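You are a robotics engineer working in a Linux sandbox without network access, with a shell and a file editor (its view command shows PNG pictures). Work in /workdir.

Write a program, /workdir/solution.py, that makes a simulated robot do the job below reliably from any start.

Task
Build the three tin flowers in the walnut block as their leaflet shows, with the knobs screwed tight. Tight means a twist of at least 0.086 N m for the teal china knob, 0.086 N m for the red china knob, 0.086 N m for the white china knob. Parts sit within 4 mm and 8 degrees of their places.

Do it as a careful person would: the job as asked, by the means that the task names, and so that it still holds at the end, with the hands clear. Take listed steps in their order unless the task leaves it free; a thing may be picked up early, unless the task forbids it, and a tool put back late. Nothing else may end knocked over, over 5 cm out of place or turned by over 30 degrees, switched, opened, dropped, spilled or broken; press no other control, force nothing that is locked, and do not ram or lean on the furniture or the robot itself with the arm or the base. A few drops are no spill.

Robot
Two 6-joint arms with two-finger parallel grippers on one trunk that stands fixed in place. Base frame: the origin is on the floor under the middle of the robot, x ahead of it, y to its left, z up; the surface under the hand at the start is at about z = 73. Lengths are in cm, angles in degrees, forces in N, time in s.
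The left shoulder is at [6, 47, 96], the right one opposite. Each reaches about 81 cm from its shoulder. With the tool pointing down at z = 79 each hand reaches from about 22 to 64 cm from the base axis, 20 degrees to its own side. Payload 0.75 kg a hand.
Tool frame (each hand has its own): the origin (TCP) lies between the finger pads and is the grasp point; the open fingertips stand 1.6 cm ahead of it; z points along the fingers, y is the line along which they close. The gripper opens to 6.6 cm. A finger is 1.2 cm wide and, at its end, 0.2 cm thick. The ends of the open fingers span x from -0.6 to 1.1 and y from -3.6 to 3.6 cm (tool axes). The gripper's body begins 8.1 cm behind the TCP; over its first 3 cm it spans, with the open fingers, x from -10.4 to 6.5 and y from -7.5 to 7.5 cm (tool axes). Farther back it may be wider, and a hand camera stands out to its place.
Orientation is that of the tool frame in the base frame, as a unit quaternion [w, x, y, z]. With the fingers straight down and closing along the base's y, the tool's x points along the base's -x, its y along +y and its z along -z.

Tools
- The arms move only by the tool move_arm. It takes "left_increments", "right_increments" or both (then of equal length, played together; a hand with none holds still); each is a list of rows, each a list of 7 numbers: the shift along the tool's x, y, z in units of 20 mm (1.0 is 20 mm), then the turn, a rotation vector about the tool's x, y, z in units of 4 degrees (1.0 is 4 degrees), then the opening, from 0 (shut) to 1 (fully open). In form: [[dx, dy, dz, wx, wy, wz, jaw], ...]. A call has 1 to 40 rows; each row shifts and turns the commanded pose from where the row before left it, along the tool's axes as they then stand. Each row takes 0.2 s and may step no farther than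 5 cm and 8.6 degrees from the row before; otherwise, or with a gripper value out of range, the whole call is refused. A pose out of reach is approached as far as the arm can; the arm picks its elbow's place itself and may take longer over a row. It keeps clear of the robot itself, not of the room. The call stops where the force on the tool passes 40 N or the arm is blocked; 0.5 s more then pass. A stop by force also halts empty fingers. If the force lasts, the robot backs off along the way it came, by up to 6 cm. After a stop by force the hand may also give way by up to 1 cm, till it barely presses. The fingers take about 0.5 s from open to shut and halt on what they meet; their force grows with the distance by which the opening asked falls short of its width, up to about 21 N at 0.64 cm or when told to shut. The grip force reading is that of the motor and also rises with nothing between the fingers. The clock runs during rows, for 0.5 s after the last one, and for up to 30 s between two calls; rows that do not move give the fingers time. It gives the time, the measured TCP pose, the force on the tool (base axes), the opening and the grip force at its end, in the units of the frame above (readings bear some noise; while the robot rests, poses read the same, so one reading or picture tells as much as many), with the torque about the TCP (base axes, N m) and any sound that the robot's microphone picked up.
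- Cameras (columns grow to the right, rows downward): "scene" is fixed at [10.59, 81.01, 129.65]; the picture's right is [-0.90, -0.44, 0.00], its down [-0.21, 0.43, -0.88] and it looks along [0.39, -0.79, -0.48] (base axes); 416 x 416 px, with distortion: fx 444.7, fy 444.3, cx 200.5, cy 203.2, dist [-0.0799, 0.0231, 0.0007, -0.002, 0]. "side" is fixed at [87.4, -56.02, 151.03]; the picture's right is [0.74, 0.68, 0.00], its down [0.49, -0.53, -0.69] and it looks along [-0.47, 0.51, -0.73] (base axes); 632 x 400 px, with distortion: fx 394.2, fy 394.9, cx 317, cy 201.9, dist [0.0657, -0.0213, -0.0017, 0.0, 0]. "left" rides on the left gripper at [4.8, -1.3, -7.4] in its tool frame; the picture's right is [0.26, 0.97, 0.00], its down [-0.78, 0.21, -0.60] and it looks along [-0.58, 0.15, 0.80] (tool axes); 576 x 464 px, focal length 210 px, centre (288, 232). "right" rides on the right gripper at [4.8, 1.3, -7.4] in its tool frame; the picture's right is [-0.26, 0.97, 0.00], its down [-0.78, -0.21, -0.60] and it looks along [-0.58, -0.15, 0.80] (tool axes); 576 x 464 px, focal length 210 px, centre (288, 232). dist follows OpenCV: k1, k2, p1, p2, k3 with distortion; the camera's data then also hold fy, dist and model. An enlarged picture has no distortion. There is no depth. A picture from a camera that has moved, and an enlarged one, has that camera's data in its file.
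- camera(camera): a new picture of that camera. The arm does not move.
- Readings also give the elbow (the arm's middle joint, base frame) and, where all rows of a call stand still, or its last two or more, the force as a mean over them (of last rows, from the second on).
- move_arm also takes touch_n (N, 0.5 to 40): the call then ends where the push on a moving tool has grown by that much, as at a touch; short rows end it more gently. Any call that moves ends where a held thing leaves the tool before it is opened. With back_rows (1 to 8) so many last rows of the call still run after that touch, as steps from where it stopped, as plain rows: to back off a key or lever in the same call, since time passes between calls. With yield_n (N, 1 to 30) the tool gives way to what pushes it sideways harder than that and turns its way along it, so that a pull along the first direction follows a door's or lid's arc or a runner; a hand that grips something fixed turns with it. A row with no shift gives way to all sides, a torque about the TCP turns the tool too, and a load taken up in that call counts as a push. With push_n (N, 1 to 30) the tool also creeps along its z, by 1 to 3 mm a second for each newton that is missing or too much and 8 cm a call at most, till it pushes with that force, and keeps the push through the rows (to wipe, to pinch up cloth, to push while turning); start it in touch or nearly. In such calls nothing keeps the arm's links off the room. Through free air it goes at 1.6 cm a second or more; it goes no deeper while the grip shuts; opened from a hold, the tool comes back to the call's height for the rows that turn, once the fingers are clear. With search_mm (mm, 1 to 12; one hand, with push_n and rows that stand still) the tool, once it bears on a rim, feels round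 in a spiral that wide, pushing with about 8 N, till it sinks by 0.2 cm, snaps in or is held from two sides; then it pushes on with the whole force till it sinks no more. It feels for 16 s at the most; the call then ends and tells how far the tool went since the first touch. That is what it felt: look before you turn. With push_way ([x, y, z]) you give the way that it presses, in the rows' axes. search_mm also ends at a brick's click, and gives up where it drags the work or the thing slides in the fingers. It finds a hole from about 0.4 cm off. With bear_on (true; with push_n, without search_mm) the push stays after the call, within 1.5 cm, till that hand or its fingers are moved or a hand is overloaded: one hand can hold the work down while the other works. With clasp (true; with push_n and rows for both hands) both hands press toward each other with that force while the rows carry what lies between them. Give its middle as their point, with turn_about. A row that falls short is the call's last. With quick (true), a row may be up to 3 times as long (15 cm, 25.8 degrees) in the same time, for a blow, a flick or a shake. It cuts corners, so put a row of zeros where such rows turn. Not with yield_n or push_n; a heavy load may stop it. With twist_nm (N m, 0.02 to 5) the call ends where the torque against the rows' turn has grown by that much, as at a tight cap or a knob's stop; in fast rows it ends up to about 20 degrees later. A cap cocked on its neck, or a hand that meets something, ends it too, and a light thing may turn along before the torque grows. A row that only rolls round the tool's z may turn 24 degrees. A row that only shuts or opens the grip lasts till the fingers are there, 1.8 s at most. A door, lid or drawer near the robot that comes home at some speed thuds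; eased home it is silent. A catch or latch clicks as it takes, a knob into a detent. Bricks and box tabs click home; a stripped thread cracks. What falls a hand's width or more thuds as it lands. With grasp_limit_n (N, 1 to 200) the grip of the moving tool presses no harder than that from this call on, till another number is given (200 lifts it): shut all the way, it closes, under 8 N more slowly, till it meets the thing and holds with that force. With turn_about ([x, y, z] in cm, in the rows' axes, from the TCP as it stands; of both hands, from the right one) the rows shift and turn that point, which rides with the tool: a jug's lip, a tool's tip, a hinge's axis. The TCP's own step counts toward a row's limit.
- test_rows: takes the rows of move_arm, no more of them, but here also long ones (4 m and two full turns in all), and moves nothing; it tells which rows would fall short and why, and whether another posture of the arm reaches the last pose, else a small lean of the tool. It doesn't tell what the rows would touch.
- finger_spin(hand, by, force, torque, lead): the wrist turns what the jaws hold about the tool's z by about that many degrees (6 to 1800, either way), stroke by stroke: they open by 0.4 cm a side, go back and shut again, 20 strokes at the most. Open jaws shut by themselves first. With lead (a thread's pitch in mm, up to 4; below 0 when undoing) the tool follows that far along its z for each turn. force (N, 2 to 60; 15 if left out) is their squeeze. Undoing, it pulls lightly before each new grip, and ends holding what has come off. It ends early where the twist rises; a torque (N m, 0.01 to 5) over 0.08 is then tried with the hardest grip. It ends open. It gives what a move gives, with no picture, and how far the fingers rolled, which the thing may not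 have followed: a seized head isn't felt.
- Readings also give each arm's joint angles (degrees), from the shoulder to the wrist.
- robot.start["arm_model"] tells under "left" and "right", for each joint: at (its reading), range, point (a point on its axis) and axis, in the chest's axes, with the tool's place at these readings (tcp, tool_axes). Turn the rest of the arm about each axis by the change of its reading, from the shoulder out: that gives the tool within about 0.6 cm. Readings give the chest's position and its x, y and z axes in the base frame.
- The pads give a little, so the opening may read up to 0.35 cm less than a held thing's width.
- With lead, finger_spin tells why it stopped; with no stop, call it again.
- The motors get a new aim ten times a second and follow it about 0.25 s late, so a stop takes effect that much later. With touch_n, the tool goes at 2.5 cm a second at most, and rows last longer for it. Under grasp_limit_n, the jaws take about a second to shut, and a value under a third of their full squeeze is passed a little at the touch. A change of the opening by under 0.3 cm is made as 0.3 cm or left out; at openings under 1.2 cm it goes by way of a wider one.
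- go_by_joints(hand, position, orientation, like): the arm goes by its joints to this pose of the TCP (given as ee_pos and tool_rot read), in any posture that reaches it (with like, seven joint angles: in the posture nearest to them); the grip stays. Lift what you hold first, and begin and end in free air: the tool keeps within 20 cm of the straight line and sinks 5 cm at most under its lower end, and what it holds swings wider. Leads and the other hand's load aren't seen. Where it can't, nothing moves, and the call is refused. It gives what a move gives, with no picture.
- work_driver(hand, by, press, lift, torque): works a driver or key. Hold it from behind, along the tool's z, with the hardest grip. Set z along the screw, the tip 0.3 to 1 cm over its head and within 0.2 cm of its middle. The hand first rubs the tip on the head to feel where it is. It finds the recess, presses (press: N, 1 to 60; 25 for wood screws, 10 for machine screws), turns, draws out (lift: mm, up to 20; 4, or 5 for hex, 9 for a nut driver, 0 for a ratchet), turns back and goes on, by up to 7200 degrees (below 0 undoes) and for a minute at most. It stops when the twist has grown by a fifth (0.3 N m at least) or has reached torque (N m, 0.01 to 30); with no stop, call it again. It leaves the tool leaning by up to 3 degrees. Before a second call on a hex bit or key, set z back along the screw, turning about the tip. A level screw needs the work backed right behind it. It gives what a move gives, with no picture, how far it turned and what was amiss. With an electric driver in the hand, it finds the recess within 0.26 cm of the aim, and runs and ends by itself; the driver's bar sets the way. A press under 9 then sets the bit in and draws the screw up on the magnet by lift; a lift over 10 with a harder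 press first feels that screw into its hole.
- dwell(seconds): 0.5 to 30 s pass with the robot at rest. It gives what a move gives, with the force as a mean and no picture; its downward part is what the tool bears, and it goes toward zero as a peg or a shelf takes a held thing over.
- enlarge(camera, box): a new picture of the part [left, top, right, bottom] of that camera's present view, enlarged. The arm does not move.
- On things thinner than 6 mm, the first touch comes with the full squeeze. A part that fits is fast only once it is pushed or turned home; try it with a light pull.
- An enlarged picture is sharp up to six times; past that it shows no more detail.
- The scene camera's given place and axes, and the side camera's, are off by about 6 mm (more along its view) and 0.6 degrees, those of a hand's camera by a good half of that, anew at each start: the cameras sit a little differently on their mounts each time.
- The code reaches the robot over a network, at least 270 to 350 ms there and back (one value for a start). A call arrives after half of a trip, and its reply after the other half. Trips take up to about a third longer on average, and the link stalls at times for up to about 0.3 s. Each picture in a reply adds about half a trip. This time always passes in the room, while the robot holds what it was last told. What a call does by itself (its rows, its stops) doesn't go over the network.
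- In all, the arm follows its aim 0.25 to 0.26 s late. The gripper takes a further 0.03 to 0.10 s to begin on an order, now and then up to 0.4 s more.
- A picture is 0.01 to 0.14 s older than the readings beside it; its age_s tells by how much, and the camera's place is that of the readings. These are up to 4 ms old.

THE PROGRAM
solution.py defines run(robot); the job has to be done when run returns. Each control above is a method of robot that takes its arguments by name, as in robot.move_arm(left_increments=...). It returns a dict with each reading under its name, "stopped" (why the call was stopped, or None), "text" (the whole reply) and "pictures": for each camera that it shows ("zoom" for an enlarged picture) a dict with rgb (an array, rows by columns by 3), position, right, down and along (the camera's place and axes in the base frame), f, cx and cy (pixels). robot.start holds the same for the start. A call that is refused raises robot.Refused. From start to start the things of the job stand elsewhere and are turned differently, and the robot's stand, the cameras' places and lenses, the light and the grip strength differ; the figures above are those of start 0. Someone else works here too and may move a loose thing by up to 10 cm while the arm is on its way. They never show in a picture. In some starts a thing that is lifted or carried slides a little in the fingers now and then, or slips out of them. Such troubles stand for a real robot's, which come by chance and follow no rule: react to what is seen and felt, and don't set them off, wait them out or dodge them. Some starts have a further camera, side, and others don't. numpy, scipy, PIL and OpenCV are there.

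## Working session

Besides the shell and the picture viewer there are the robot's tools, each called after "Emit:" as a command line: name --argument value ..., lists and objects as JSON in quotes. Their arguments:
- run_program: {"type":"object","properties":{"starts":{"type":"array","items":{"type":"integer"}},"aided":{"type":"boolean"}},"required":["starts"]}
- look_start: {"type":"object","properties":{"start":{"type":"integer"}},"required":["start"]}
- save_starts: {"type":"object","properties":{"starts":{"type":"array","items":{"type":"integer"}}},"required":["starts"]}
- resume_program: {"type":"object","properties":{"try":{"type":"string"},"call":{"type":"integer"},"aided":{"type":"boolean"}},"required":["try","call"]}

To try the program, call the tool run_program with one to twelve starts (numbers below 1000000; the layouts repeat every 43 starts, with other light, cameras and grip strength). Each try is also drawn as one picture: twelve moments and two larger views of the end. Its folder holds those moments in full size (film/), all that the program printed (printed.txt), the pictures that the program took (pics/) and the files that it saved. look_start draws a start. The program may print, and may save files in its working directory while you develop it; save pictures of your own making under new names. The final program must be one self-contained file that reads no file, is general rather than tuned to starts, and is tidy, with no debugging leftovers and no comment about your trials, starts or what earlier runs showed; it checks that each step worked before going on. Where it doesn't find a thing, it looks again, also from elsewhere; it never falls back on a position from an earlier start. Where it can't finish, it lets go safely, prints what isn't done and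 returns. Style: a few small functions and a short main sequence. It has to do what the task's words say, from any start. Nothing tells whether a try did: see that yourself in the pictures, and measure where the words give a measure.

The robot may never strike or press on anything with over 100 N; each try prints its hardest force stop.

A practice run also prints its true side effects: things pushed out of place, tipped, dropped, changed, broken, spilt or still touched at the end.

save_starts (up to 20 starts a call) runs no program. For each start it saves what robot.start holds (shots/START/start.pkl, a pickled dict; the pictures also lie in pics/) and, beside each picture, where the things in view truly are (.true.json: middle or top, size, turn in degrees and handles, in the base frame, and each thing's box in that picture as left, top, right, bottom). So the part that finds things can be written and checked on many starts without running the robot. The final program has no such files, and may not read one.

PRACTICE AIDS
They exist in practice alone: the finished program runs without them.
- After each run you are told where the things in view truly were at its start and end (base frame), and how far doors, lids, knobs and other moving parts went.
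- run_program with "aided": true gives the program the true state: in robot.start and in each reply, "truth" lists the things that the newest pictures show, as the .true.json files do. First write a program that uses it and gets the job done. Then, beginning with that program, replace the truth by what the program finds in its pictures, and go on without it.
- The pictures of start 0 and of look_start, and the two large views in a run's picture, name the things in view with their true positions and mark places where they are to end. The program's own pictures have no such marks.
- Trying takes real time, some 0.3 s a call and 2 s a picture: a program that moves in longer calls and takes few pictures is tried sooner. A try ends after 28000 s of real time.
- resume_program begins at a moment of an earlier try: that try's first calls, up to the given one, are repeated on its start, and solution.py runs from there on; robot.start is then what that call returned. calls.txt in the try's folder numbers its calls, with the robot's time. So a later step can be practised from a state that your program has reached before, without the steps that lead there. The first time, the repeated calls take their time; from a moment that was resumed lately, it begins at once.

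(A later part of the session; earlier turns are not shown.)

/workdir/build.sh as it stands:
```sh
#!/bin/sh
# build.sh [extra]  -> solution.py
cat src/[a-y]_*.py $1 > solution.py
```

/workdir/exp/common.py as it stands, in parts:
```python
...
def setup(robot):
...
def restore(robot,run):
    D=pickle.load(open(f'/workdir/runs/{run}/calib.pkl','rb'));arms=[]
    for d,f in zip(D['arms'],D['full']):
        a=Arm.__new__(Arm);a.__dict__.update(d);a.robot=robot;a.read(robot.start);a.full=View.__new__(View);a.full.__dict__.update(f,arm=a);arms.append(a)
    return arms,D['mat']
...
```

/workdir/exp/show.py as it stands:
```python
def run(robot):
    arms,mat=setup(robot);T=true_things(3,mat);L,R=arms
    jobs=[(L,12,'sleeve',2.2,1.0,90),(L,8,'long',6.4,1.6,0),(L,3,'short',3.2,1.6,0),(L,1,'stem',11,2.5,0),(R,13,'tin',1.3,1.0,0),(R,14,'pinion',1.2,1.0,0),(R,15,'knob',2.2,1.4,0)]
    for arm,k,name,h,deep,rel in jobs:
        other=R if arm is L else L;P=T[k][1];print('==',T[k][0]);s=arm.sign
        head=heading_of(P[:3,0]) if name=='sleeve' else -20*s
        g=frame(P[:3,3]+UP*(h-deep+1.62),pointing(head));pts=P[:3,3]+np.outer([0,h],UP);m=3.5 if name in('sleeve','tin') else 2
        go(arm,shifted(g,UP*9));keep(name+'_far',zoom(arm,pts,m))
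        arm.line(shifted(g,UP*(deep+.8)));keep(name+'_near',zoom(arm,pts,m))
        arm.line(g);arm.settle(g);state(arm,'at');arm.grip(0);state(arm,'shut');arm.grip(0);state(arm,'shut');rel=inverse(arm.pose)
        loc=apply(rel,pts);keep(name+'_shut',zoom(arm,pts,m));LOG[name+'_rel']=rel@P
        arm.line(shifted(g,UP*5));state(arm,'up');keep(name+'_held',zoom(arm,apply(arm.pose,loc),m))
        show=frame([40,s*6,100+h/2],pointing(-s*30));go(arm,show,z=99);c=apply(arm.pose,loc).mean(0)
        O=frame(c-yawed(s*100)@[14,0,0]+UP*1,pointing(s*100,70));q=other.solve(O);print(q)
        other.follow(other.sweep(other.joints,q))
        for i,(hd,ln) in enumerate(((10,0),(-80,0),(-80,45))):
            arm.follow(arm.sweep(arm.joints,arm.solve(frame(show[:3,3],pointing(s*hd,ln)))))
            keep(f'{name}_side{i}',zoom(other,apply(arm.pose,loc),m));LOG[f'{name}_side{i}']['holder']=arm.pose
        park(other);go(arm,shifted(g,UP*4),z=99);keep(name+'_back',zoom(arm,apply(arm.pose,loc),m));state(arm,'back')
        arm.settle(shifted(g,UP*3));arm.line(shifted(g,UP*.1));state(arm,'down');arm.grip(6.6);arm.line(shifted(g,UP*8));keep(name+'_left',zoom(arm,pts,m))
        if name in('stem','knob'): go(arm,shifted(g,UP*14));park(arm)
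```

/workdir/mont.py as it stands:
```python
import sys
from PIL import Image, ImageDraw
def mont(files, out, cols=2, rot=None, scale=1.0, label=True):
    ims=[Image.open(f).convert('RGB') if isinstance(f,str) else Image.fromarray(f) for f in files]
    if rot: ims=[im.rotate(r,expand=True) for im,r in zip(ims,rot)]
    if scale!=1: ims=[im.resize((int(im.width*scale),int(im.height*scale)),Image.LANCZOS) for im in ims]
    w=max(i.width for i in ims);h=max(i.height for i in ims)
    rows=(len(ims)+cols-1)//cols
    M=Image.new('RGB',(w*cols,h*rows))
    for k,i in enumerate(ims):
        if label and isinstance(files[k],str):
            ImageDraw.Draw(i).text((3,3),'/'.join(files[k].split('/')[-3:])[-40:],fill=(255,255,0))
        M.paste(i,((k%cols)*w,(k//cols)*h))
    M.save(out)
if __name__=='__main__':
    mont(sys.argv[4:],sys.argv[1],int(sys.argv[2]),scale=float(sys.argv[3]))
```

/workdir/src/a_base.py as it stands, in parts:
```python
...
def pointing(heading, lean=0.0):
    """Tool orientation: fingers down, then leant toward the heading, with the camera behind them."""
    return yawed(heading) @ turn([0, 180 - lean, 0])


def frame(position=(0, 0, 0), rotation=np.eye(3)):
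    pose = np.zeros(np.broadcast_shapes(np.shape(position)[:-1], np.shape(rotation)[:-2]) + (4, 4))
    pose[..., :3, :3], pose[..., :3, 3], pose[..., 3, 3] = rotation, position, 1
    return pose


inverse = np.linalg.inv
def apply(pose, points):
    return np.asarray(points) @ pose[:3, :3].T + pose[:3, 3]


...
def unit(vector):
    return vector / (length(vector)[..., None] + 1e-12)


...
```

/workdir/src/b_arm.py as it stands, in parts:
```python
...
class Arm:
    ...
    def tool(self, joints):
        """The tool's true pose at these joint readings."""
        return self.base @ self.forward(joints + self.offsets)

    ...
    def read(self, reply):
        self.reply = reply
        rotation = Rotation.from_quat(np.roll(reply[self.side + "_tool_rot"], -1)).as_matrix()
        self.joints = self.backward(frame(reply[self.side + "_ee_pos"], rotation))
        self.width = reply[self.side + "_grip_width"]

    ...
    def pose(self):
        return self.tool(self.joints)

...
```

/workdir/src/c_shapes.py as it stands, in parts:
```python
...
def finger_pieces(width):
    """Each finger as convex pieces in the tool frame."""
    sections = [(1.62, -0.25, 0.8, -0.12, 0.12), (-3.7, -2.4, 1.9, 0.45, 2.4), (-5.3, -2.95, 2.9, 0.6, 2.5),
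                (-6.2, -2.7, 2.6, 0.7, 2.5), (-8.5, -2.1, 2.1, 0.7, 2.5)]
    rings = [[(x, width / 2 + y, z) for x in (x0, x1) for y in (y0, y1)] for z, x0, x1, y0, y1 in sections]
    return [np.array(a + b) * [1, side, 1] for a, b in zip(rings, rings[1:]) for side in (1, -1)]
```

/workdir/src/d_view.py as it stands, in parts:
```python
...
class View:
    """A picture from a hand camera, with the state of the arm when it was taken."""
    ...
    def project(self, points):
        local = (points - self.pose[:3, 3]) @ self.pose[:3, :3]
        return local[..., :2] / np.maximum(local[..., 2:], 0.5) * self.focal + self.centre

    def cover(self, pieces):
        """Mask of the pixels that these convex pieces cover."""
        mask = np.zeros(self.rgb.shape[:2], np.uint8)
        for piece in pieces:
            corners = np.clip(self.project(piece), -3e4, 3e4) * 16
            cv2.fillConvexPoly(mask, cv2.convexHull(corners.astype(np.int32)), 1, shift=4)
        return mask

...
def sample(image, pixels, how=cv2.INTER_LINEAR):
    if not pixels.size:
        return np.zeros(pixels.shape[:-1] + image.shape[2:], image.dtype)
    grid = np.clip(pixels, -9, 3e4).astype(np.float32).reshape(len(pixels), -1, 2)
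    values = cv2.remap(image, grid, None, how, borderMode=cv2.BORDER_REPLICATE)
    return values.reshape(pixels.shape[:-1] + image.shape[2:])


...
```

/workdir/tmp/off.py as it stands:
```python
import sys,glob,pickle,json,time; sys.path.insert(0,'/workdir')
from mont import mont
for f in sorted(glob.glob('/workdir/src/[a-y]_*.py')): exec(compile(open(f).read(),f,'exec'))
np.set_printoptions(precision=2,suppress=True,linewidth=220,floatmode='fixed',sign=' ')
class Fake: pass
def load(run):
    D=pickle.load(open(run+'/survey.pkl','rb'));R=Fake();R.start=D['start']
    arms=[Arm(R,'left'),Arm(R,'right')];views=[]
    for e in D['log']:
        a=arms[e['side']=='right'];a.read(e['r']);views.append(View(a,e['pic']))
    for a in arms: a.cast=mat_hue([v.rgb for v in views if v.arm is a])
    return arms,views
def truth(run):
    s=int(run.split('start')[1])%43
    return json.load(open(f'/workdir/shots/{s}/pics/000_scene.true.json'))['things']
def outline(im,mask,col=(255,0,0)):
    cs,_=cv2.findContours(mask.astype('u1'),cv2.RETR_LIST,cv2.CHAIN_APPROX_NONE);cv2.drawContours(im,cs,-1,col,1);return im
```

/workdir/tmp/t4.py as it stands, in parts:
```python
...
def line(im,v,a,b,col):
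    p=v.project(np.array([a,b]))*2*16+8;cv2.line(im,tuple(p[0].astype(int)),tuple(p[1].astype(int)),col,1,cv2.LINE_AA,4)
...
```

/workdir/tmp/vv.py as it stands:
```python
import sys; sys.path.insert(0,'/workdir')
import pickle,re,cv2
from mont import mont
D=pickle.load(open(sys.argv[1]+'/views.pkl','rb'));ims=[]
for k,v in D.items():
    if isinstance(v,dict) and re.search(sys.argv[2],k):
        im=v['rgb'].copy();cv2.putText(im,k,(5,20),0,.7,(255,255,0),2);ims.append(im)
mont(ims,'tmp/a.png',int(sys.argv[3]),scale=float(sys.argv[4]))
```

```bash
cd /workdir && python3 -c "
import pickle
D=pickle.load(open('runs/011_start3/views.pkl','rb'));print(list(D))
import json
T=json.load(open('shots/3/pics/000_scene.true.json'))
for i,t in enumerate(T['things']): print(i,t)
print({k:v for k,v in T.items() if k!='things'})
"; cat runs/011_start3/printed.txt | tail -40; cat runs/011_start3/calls.txt | sed -n '30,60p' | cut -c1-160
```

```text
['sleeve_far', 'sleeve_near', 'sleeve_shut', 'sleeve_rel', 'sleeve_held', 'sleeve_side0', 'sleeve_side1', 'sleeve_side2', 'sleeve_back', 'sleeve_left', 'long_far', 'long_near', 'long_shut', 'long_rel', 'long_held', 'long_side0', 'long_side1', 'long_side2', 'long_back', 'long_left', 'short_far', 'short_near', 'short_shut', 'short_rel', 'short_held', 'short_side0', 'short_side1', 'short_side2', 'short_back', 'short_left', 'stem_far', 'stem_near', 'stem_shut', 'stem_rel', 'stem_held']
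0 {'name': 'walnut block', 'centre': [47.5, 0.0, 76.1], 'size': [22.4, 8.4, 3.8], 'yaw': -90.0, 'tilt': 0, 'foot_top_z': [74.2, 78.0], 'box': [152, 232, 194, 269]}
1 {'name': 'middle stem', 'centre': [56.0, 31.0, 79.7], 'size': [1.2, 1.2, 11.0], 'yaw': -90.0, 'tilt': 0, 'foot_top_z': [74.2, 85.2], 'box': [111, 244, 119, 291]}
2 {'name': 'leaf sleeve', 'centre': [43.0, 20.5, 75.3], 'size': [6.3, 1.6, 2.2], 'yaw': 106.0, 'tilt': 0, 'foot_top_z': [74.2, 76.4], 'box': [180, 271, 190, 284]}
3 {'name': 'short green spindle', 'centre': [57.9, 36.3, 75.8], 'size': [1.9, 1.9, 3.2], 'yaw': 104.0, 'tilt': 0, 'foot_top_z': [74.2, 77.4], 'box': [94, 290, 105, 309]}
4 {'name': 'copper tart tin', 'centre': [57.2, -20.4, 74.8], 'size': [5.6, 5.6, 1.3], 'yaw': -151.0, 'tilt': 0, 'foot_top_z': [74.2, 75.5], 'box': [139, 230, 158, 238]}
5 {'name': 'dark pinion', 'centre': [35.9, -3.1, 74.8], 'size': [2.7, 2.7, 1.2], 'yaw': -168.0, 'tilt': 0, 'foot_top_z': [74.2, 75.4], 'box': [214, 249, 225, 255]}
6 {'name': 'tall stem', 'centre': [56.0, 24.5, 81.3], 'size': [1.2, 1.2, 14.3], 'yaw': -90.0, 'tilt': 0, 'foot_top_z': [74.2, 88.4], 'box': [118, 221, 125, 280]}
7 {'name': 'leaf sleeve', 'centre': [40.4, 33.7, 75.3], 'size': [6.3, 1.6, 2.2], 'yaw': 157.0, 'tilt': 0, 'foot_top_z': [74.2, 76.4], 'box': [179, 293, 208, 307]}
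8 {'name': 'long green spindle', 'centre': [33.3, 35.4, 77.4], 'size': [1.9, 1.9, 6.4], 'yaw': -15.0, 'tilt': 0, 'foot_top_z': [74.2, 80.6], 'box': [225, 276, 236, 311]}
9 {'name': 'silver tart tin', 'centre': [56.7, -34.9, 74.8], 'size': [5.6, 5.6, 1.3], 'yaw': -32.0, 'tilt': 0, 'foot_top_z': [74.2, 75.5], 'box': [148, 220, 166, 226]}
10 {'name': 'dark pinion', 'centre': [59.4, -11.1, 74.8], 'size': [2.7, 2.7, 1.2], 'yaw': 89.0, 'tilt': 0, 'foot_top_z': [74.2, 75.4], 'box': [131, 239, 140, 245]}
11 {'name': 'short stem', 'centre': [56.0, 18.0, 78.1], 'size': [1.2, 1.2, 7.8], 'yaw': -90.0, 'tilt': 0, 'foot_top_z': [74.2, 82.0], 'box': [125, 243, 131, 271]}
12 {'name': 'leaf sleeve', 'centre': [32.5, 11.6, 75.3], 'size': [6.3, 1.6, 2.2], 'yaw': 33.0, 'tilt': 0, 'foot_top_z': [74.2, 76.4], 'box': [222, 261, 245, 272]}
13 {'name': 'brass tart tin', 'centre': [46.5, -36.5, 74.8], 'size': [5.6, 5.6, 1.3], 'yaw': -95.0, 'tilt': 0, 'foot_top_z': [74.2, 75.5], 'box': [180, 219, 198, 226]}
14 {'name': 'dark pinion', 'centre': [38.5, -36.1, 74.8], 'size': [2.7, 2.7, 1.2], 'yaw': 104.0, 'tilt': 0, 'foot_top_z': [74.2, 75.4], 'box': [209, 221, 218, 226]}
15 {'name': 'teal china knob', 'centre': [28.9, -10.9, 75.3], 'size': [2.6, 2.6, 2.2], 'yaw': 10.0, 'tilt': 0, 'foot_top_z': [74.2, 76.4], 'box': [242, 238, 251, 247]}
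{'time_s': 0.0}
up pos [32.39 11.73 81.81] w 1.48 grip 33.6 F [-0.1, 0.9, -3.7] M [-0.18, -0.21, 0.07] 
[  27.11   24.28   92.45   80.08   65.29 -111.7 ]
back pos [32.47 11.56 81.05] w 1.48 grip 33.1 F [3.7, -5.2, -0.2] M [0.24, 0.15, -0.06] 
down pos [32.45 11.74 77.21] w 1.48 grip 32.6 F [-2.3, 1.1, -0.7] M [0.2, 0.09, -0.04] 
== long green spindle
at pos [33.26 35.52 80.51] w 6.6 grip 0.0 F [0.9, -1.0, -2.9] M [-0.03, -0.16, -0.03] 
shut pos [33.27 35.52 80.52] w 1.68 grip 32.6 F [-0.1, -0.4, 0.5] M [-0.05, -0.17, 0.01] 
shut pos [33.27 35.52 80.53] w 1.68 grip 33.0 F [0.5, -0.6, -0.8] M [-0.07, -0.17, -0.02] 
up pos [33.16 35.51 85.68] w 1.68 grip 33.4 F [-1.7, 0.1, -0.7] M [0.1, 0.23, -0.01] 
[  27.1    23.59   91.73   79.47   65.58 -110.19]
back pos [33.3  35.49 84.64] w 1.68 grip 33.2 F [6.2, -1.1, -1.0] M [0.08, 0.42, 0.0] 
down pos [33.08 35.53 80.61] w 1.68 grip 33.1 F [-4.3, 2.2, -2.9] M [-0.06, -0.2, -0.01] 
== short green spindle
at pos [58.86 36.03 79.84] w 6.6 grip 0.0 F [-16.8, 4.4, 29.4] M [-1.47, 0.17, -0.05] 
shut pos [58.53 34.97 79.67] w 0.0 grip 25.8 F [-1.8, -4.6, 31.9] M [-0.47, 0.3, -0.01] 
shut pos [58.54 34.98 79.67] w 0.0 grip 25.3 F [-2.7, -5.8, 31.1] M [-0.42, 0.28, -0.03] 
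up pos [56.65 36.86 78.92] w 0.0 grip 25.7 F [-0.5, 0.8, 4.7] M [0.02, 0.03, -0.01] 
[  29.4    26.19   93.01   82.1    62.83 -113.97]
back pos [57.78 36.37 81.45] w 0.0 grip 25.7 F [0.6, -1.5, -0.4] M [0.1, 0.12, 0.0] 
down pos [58.22 36.38 79.13] w 0.0 grip 25.5 F [-16.7, 3.0, 11.4] M [0.01, 0.09, -0.02] 
== middle stem
at pos [55.96 31.17 84.38] w 6.56 grip 0.1 F [-17.8, 3.5, -2.3] M [-0.14, -0.41, 0.1] 
shut pos [55.99 31.16 84.41] w 0.48 grip 32.7 F [-11.0, 3.1, 0.1] M [-0.1, -0.16, 0.02] 
shut pos [56.01 31.15 84.42] w 0.48 grip 33.0 F [-9.2, 3.2, 0.0] M [-0.09, -0.17, 0.05] 
up pos [55.82 31.18 88.82] w 0.48 grip 32.9 F [-6.6, 2.8, -4.1] M [-0.17, -0.17, 0.01] 
Traceback (most recent call last):
  File "solution.py", line 453, in run
    show=frame([40,s*6,100+h/2],pointing(-s*30));go(arm,show,z=99);c=apply(arm.pose,loc).mean(0)
                                                 ~~^^^^^^^^^^^^^^^
  File "solution.py", line 436, in go
    top=shifted(pose,UP*max(0,z-pose[2,3]));q=arm.solve(top);assert arm.slack(q)>-3,(q,pose)
                                                                    ^^^^^^^^^^^^^^^
AssertionError: (array([-49.11,  49.69,  11.26,  -3.14, 118.95, -21.08]), array([[ -0.87,   0.5 ,   0.  ,  40.  ],
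       [  0.5 ,   0.87,  -0.  ,   6.  ],
       [ -0.  ,   0.  ,  -1.  , 105.5 ],
       [  0.  ,   0.  ,   0.  ,   1.  ]]))
30 61.0 s move_arm
31 61.3 s camera
32 64.9 s move_arm
33 65.2 s camera
34 68.5 s move_arm
35 68.8 s camera
36 72.0 s move_arm
37 72.4 s camera
38 76.8 s move_arm
39 81.3 s move_arm
40 83.5 s move_arm
41 83.9 s enlarge
42 86.1 s move_arm
43 86.4 s enlarge
44 88.5 s move_arm
45 90.1 s move_arm
46 91.7 s move_arm
47 93.3 s move_arm
48 95.0 s move_arm
49 96.2 s move_arm
50 96.6 s enlarge
51 98.6 s move_arm
52 98.9 s enlarge
53 101.7 s move_arm
54 105.2 s move_arm
55 111.1 s move_arm
56 113.7 s move_arm
57 114.0 s enlarge
58 118.3 s move_arm
59 118.6 s enlarge
60 122.2 s move_arm
```

View /workdir/start0/pics/000_side.png

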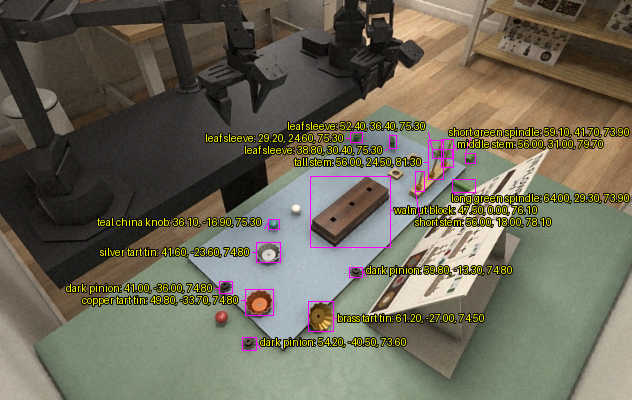

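```bash
cd /workdir && python3 - <<'E'
s=open('exp/show.py').read()
s=s.replace("arms,mat=setup(robot);","arms,mat=restore(robot,'011_start3');")
s=s.replace("jobs=[(L,12,'sleeve',2.2,1.0,90),(L,8,'long',6.4,1.6,0),(L,3,'short',3.2,1.6,0),(L,1,'stem',11,2.5,0),(R,13,'tin',1.3,1.0,0),(R,14,'pinion',1.2,1.0,0),(R,15,'knob',2.2,1.4,0)]",
"jobs=[(R,13,'tin',1.3,1.0,0),(R,14,'pinion',1.2,1.0,0),(R,15,'knob',2.2,1.4,0),(L,1,'stem',11,2.5,0)]")
s=s.replace("show=frame([40,s*6,100+h/2],pointing(-s*30))","show=frame([36,s*8,100],pointing(-s*30))")
open('exp/show.py','w').write(s)
E
cat exp/common.py exp/show.py > tmp/x.py; ./build.sh tmp/x.py
```

```text
(no output)
```

Emit:
resume_program --try "011_start3" --call 38

```text
start 3: the program ran to its end; ended at 361 s after 138 calls; force stops 0; side effects: none; picture: runs/012_start3/film.png
truly, at the start (base frame, cm): walnut block middle [47.5, 0.0, 76.1], turned -90.0 degrees; middle stem middle [56.0, 31.0, 79.7], turned -90.0 degrees; leaf sleeve middle [43.0, 20.5, 75.3], turned 106.0 degrees; short green spindle middle [57.9, 36.3, 75.8], turned 104.0 degrees; copper tart tin middle [57.2, -20.4, 74.8], turned -151.0 degrees; dark pinion middle [35.9, -3.1, 74.8], turned -168.0 degrees; tall stem middle [56.0, 24.5, 81.3], turned -90.0 degrees; leaf sleeve middle [40.4, 33.7, 75.3], turned 157.0 degrees; long green spindle middle [33.3, 35.4, 77.4], turned -15.0 degrees; silver tart tin middle [56.7, -34.9, 74.8], turned -32.0 degrees; dark pinion middle [59.4, -11.1, 74.8], turned 89.0 degrees; short stem middle [56.0, 18.0, 78.1], turned -90.0 degrees; leaf sleeve middle [32.5, 11.6, 75.3], turned 33.0 degrees; brass tart tin middle [46.5, -36.5, 74.8], turned -95.0 degrees; dark pinion middle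 [38.5, -36.1, 74.8], turned 104.0 degrees; teal china knob middle [28.9, -10.9, 75.3], turned 10.0 degrees
truly, at the end (base frame, cm): walnut block middle [47.5, 0.0, 76.1], turned -90.0 degrees; middle stem middle [50.9, 31.0, 75.7], turned -91.0 degrees; leaf sleeve middle [43.0, 20.5, 75.3], turned 106.0 degrees; short green spindle middle [57.9, 36.3, 75.8], turned 104.0 degrees; copper tart tin middle [57.2, -20.4, 74.8], turned -151.0 degrees; dark pinion middle [35.9, -3.1, 74.8], turned -168.0 degrees; tall stem middle [56.0, 24.5, 81.3], turned -90.0 degrees; leaf sleeve middle [40.4, 33.7, 75.3], turned 157.0 degrees; long green spindle middle [33.3, 35.4, 77.4], turned -15.0 degrees; silver tart tin middle [56.7, -34.9, 74.8], turned -32.0 degrees; dark pinion middle [59.4, -11.1, 74.8], turned 89.0 degrees; short stem middle [56.0, 18.0, 78.1], turned -90.0 degrees; leaf sleeve middle [32.5, 11.6, 75.3], turned 33.0 degrees; brass tart tin middle [46.4, -36.2, 74.8], turned -95.0 degrees; dark pinion middle [37.1, -10.4, 74.8], turned -52.0 degrees; teal china knob middle [28.8, -10.8, 75.3], turned 9.0 degrees
== brass tart tin
at pos [ 46.49 -36.42  76.13] w 6.6 grip 0.2 F [-8.6, -2.1, -0.6] M [0.02, -0.38, 0.01] 
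shut pos [ 46.5  -36.43  76.16] w 5.44 grip 32.9 F [-1.8, -0.1, -1.2] M [-0.11, 0.27, 0.04] 
shut pos [ 46.52 -36.42  76.17] w 5.44 grip 33.2 F [-1.4, -0.6, 0.6] M [-0.14, 0.22, 0.02] 
up pos [ 46.5  -36.35  81.17] w 5.44 grip 33.0 F [-1.1, 0.1, -1.5] M [-0.13, 0.2, 0.04] 
[-31.31  21.07  98.95 -85.43  61.29 113.21]
back pos [ 46.38 -36.47  79.95] w 5.44 grip 32.9 F [-0.1, -0.3, -3.0] M [-0.03, -0.12, 0.08] 
down pos [ 46.4  -36.32  76.31] w 5.44 grip 33.2 F [-3.1, -0.6, -0.4] M [-0.03, -0.14, 0.07] 
== dark pinion
at pos [ 38.51 -35.97  76.03] w 6.56 grip 0.0 F [2.6, 2.3, -1.4] M [-0.18, 0.33, 0.09] 
shut pos [ 38.52 -35.89  76.07] w 2.52 grip 33.0 F [4.3, 2.8, -0.5] M [-0.12, 0.34, 0.02] 
shut pos [ 38.51 -35.9   76.07] w 2.52 grip 33.1 F [4.1, 1.7, 0.3] M [-0.12, 0.3, -0.01] 
up pos [ 38.55 -35.88  81.11] w 2.52 grip 32.5 F [0.4, 1.0, -2.5] M [0.0, -0.23, 0.04] 
[-31.28  20.99  99.01 -85.39  61.32 113.18]
back pos [ 38.43 -36.12  79.74] w 0.0 grip 24.8 F [0.2, -0.6, -1.1] M [-0.12, 0.18, 0.01] 
down pos [ 38.37 -36.03  76.15] w 0.0 grip 24.5 F [-0.6, -0.8, -1.9] M [-0.13, 0.25, 0.03] 
== teal china knob
at pos [ 28.89 -10.83  76.65] w 6.6 grip 0.0 F [1.4, 0.5, -1.0] M [-0.36, 0.15, 0.03] 
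shut pos [ 28.92 -10.76  76.64] w 2.48 grip 32.6 F [1.8, 2.6, -0.7] M [-0.37, 0.16, 0.02] 
shut pos [ 28.92 -10.75  76.64] w 2.48 grip 33.1 F [1.3, 2.5, 0.0] M [-0.29, 0.15, 0.0] 
up pos [ 28.9  -10.77  81.63] w 2.48 grip 33.0 F [0.2, 1.2, -2.9] M [0.25, -0.1, -0.04] 
[-31.46  21.01  99.2  -85.59  61.14 113.4 ]
back pos [ 28.8  -10.88  80.44] w 2.48 grip 33.5 F [0.4, 1.1, -0.4] M [-0.26, 0.15, 0.01] 
down pos [ 28.77 -10.87  76.83] w 2.48 grip 32.6 F [-1.8, -3.3, -1.1] M [-0.17, 0.01, 0.01] 
== middle stem
at pos [55.93 31.07 84.29] w 6.6 grip 0.1 F [-16.2, 4.2, -2.1] M [-0.15, -0.38, 0.07] 
shut pos [55.96 31.06 84.34] w 0.48 grip 33.4 F [-11.1, 3.3, 1.0] M [-0.09, -0.18, -0.01] 
shut pos [55.96 31.06 84.35] w 0.48 grip 33.3 F [-8.8, 2.3, 0.2] M [-0.1, -0.14, 0.04] 
up pos [55.96 31.04 88.77] w 0.48 grip 33.4 F [4.8, -2.7, -3.8] M [0.05, -0.2, -0.01] 
[  32.07   24.82  101.53   87.14   59.72 -121.7 ]
back pos [55.83 31.17 88.42] w 0.44 grip 32.9 F [-12.6, 5.2, -4.2] M [-0.16, -0.39, 0.03] 
down pos [56.52 30.93 85.94] w 0.48 grip 33.1 F [12.0, -2.8, 12.3] M [0.1, 0.31, -0.02]
```

```bash
cd /workdir && python3 tmp/vv.py runs/012_start3 '^(tin|pinion)' 5 0.62 && cp tmp/a.png tmp/b.png && python3 tmp/vv.py runs/012_start3 '^(knob|stem)' 5 0.62
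```

```text
(no output)
```

View /workdir/tmp/b.png

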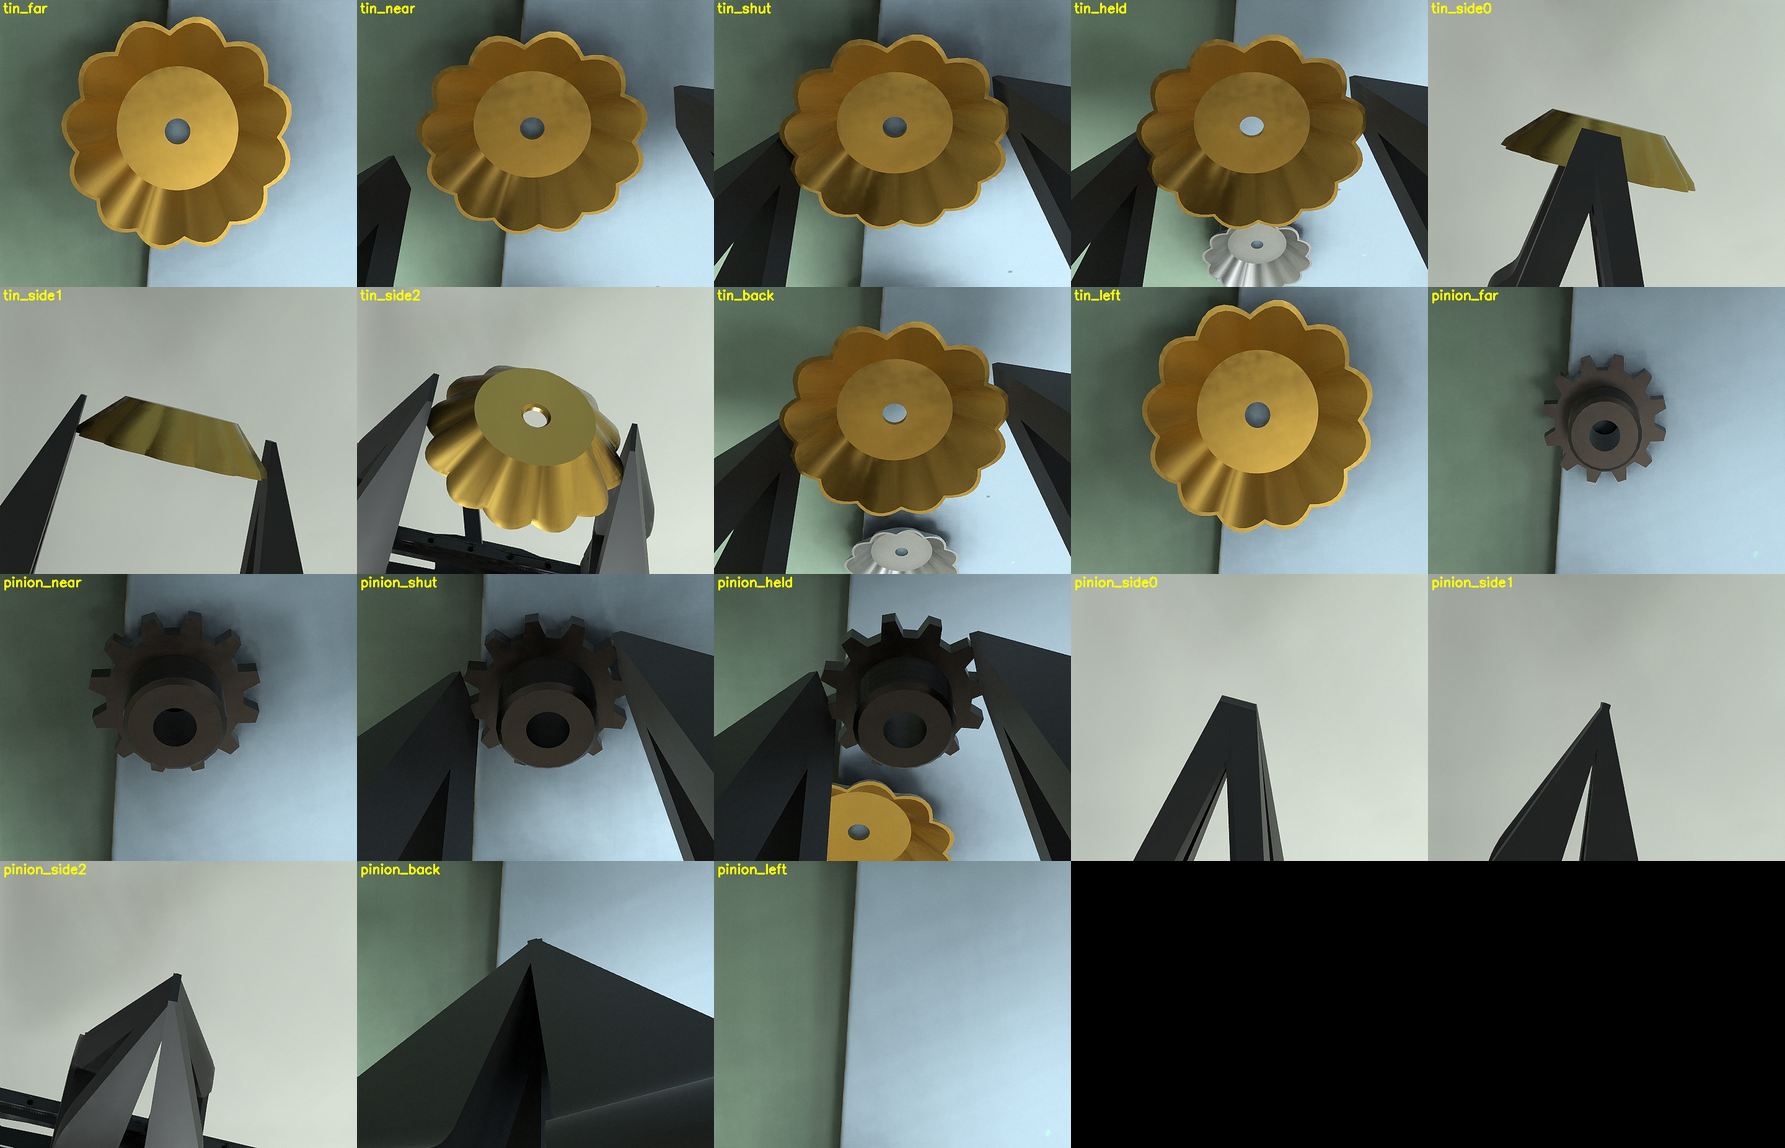

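View /workdir/tmp/a.png

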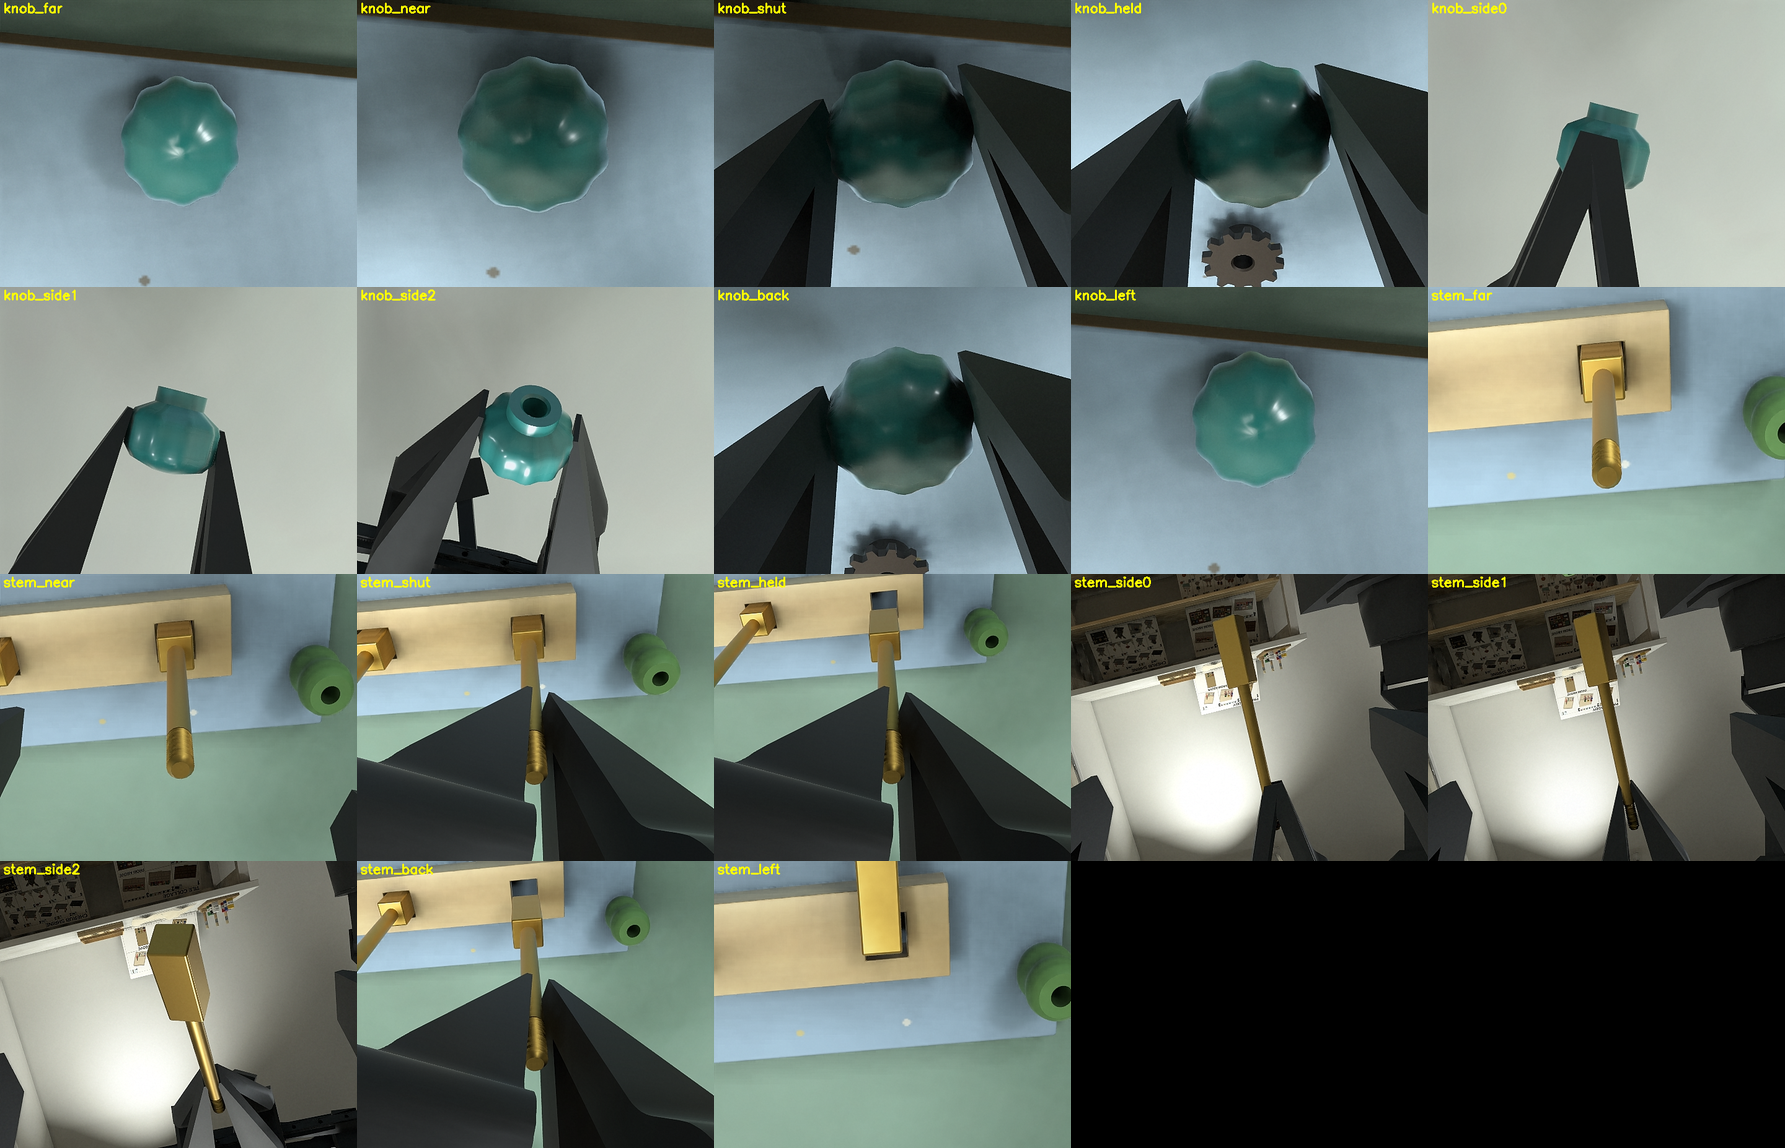

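```bash
cd /workdir
cat > tmp/rect.py <<'E'
from off import *
def views(run):
    D=pickle.load(open(f'/workdir/runs/{run}/views.pkl','rb'));out={}
    for k,d in D.items():
        if isinstance(d,dict):
            v=View.__new__(View);v.__dict__.update(d);v.size=np.array(v.rgb.shape[1::-1]);v.arm=Fake();v.arm.cast=d['cast']
            v.fingers=v.cover([apply(v.tool,p) for p in finger_pieces(v.width)]);out[k]=v
        else: out[k]=d
    return out
def rect(v,o,ex,ey,xr,yr,s=130,gain=1):
    X,Y=np.meshgrid(np.arange(xr[0],xr[1],1/s),np.arange(yr[1],yr[0],-1/s))
    im=sample(v.rgb,v.project(o+X[...,None]*ex+Y[...,None]*ey)).copy();im=np.clip(im*float(gain),0,255).astype('u1')
    g=im.copy()
    for x in np.arange(np.ceil(xr[0]*2)/2,xr[1],.5):
        c=int(round((x-xr[0])*s));cv2.line(g,(c,0),(c,9999),(255,0,0) if x%1==0 else (255,255,0),1);cv2.putText(im,f'{x:g}',(c+2,12),0,.4,(255,0,255),1)
    for y in np.arange(np.ceil(yr[0]*2)/2,yr[1],.5):
        c=int(round((yr[1]-y)*s));cv2.line(g,(0,c),(9999,c),(255,0,0) if y%1==0 else (255,255,0),1);cv2.putText(im,f'{y:g}',(2,c-2),0,.4,(255,0,255),1)
    return cv2.addWeighted(im,.65,g,.35,0)
def side(V,name,i,xr,yr,s=130,gain=1,ex=None):
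    v=V[f'{name}_side{i}'];P=v.holder@V[name+'_rel'];z=P[:3,2]
    e=unit(np.cross(z,v.pose[:3,3]-P[:3,3])) if ex is None else P[:3,ex]
    print(name,i,'eye',apply(inverse(P),v.pose[:3,3]))
    return rect(v,P[:3,3],e,z,xr,yr,s,gain)
E
cd tmp && python3 - <<'E'
from rect import *
A=views('011_start3');B=views('012_start3')
ims=[side(A,'sleeve',0,(-3.5,3.5),(-.7,3),125,1.5),side(A,'sleeve',1,(-3.5,3.5),(-.7,3),125,1.5),side(A,'sleeve',2,(-3.5,3.5),(-.7,3),125,1.5),side(B,'tin',1,(-3.5,3.5),(-.7,3),125),side(B,'knob',1,(-3.5,3.5),(-.7,3),125,1.3)]
v=A['long_side1'];P=v.holder@A['long_rel'];z=P[:3,2];e=unit(np.cross(z,v.pose[:3,3]-P[:3,3]))
ims.append(rect(v,P[:3,3],z,-e,(-.3,6.7),(-1.85,1.85),125,1.6))
mont(ims,'a.png',2,scale=1)
E
```

```text
sleeve 0 eye [ -0.93 -22.86   0.18]
sleeve 1 eye [22.92 -1.16  0.47]
sleeve 2 eye [ 14.20  -1.01 -15.14]
tin 1 eye [-11.18  20.03  -0.21]
knob 1 eye [ 21.94   5.82   0.34]
```

View /workdir/tmp/a.png

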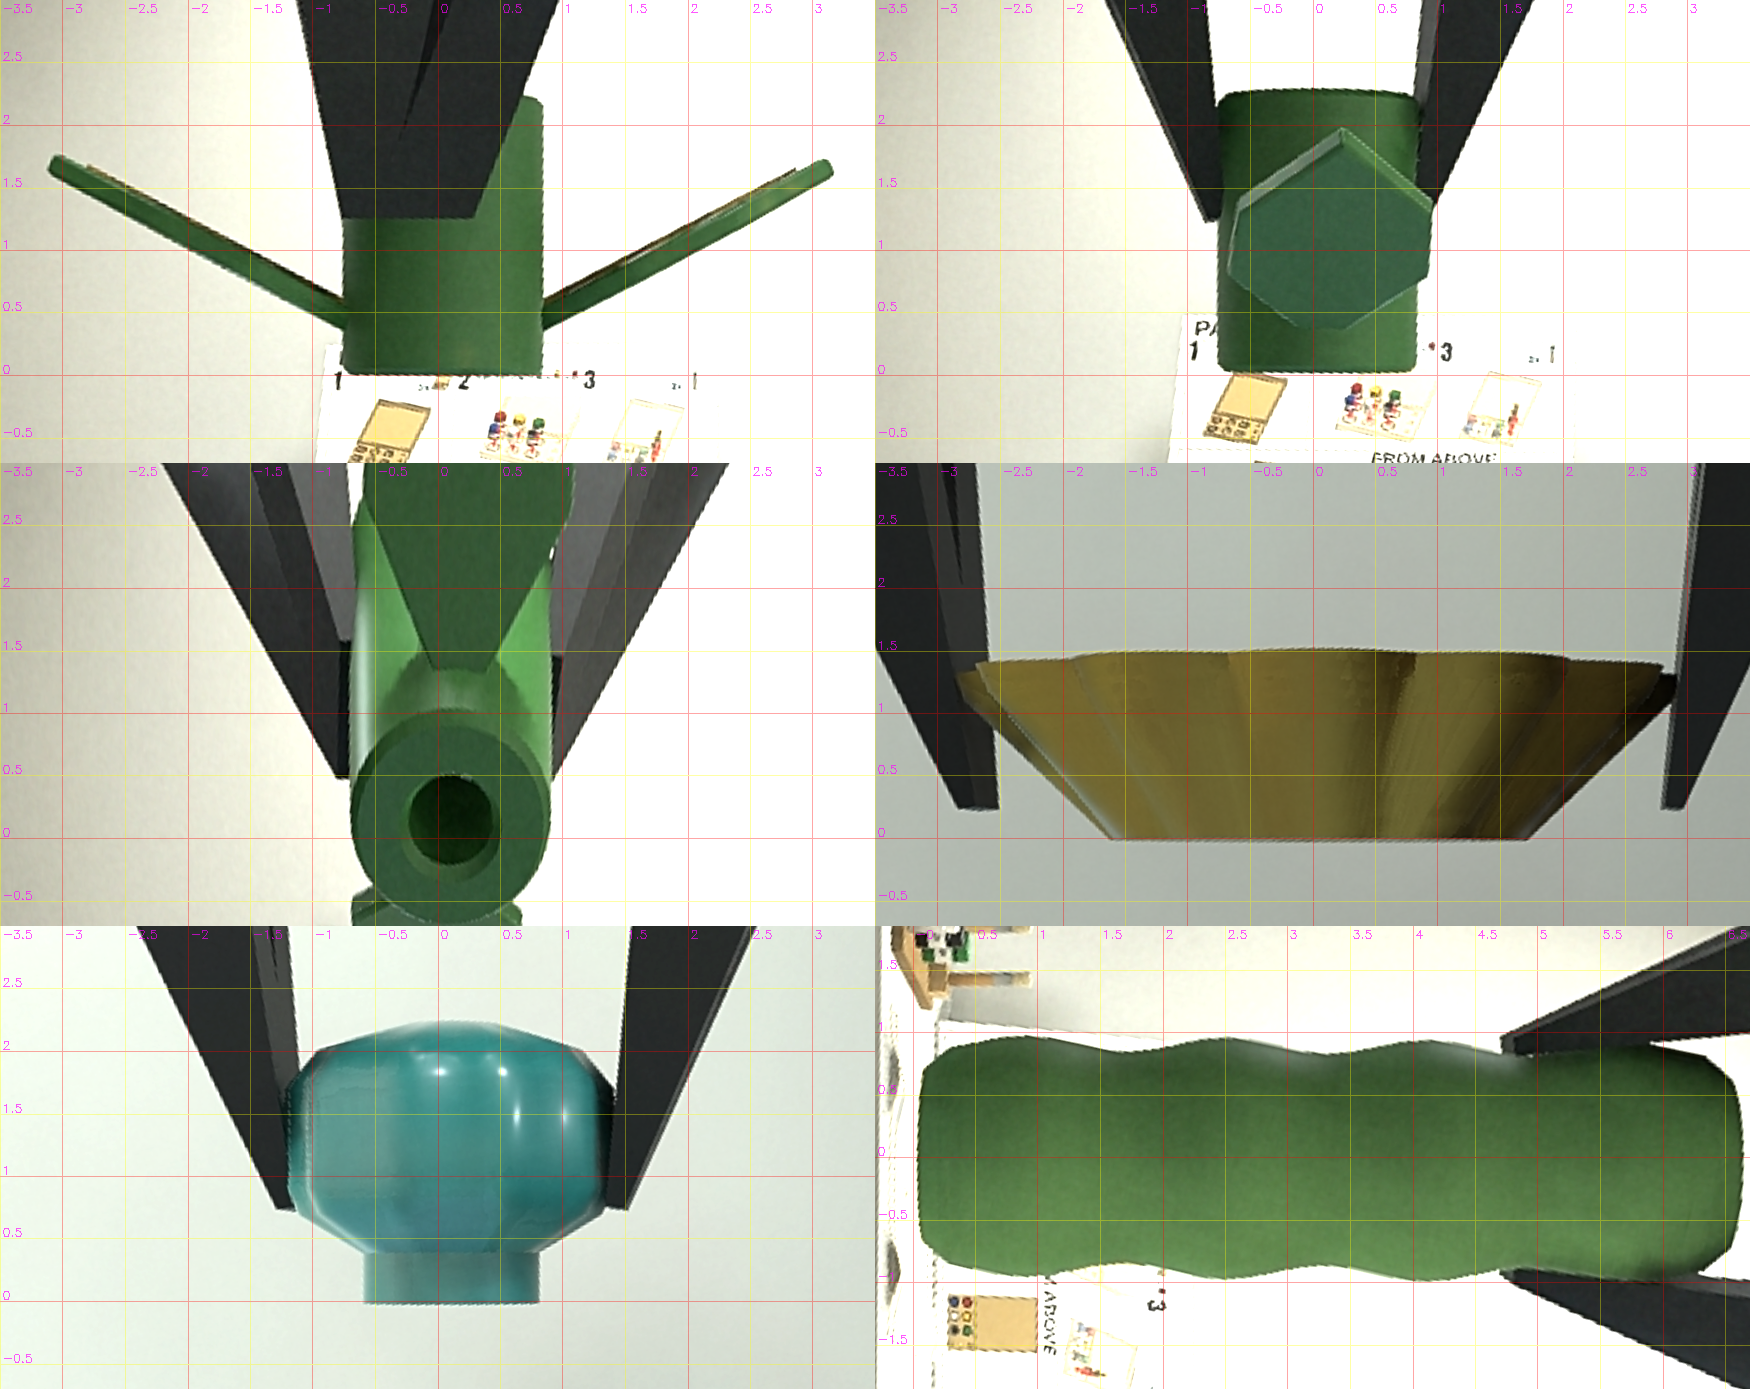

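```bash
cd /workdir/tmp && python3 - <<'E'
from rect import *
A=views('011_start3');B=views('012_start3')
def top(V,name,view,z,r,s,gain=1):
    v=V[name+'_'+view];P=V[name+'_shut'].tool@V[name+'_rel']
    print(name,view,apply(inverse(P),v.pose[:3,3]))
    return rect(v,apply(P,[0,0,z]),P[:3,0],P[:3,1],(-r,r),(-r,r),s,gain)
ims=[top(B,'tin','far',1.3,3,97),top(B,'tin','far',.15,2,145),top(B,'pinion','near',1.2,2,145,2.5),top(B,'pinion','near',.3,2,145,2.5),top(B,'pinion','far',.3,2,145,2.5),top(B,'pinion','far',1.2,2,145,2.5),top(A,'sleeve','far',1.1,3.3,88,1.5),top(A,'sleeve','near',2.2,1.45,200,1.8),top(A,'long','near',6.4,1.45,200,1.8)]
mont([cv2.resize(i,(580,580)) for i in ims],'a.png',3,scale=1)
ims=[]
for i in (0,1):
    v=B[f'stem_side{i}'];P=v.holder@B['stem_rel'];z=P[:3,2];e=unit(np.cross(z,v.pose[:3,3]-P[:3,3]));print(apply(inverse(P),v.pose[:3,3]))
    ims.append(rect(v,P[:3,3],z,-e,(-.5,11.5),(-1.2,1.2),140,1.8))
v=B['stem_near'];P=B['stem_shut'].tool@B['stem_rel'];z=P[:3,2];e=unit(np.cross(z,v.pose[:3,3]-P[:3,3]));ims.append(rect(v,P[:3,3],z,-e,(-.5,11.5),(-1.2,1.2),140,1.2))
mont(ims,'b.png',1,scale=1)
E
```

```text
tin far [ 1.09 -5.19 18.22]
tin far [ 1.09 -5.19 18.22]
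pinion near [  0.73   5.32  10.89]
pinion near [  0.73   5.32  10.89]
pinion far [  0.64   5.36  18.08]
pinion far [  0.64   5.36  18.08]
sleeve far [-5.15 -1.77 18.99]
sleeve near [-5.20 -1.78 11.84]
long near [-5.36 -1.30 16.01]
[20.96 -8.39  3.69]
[  8.80  21.12   4.27]
```

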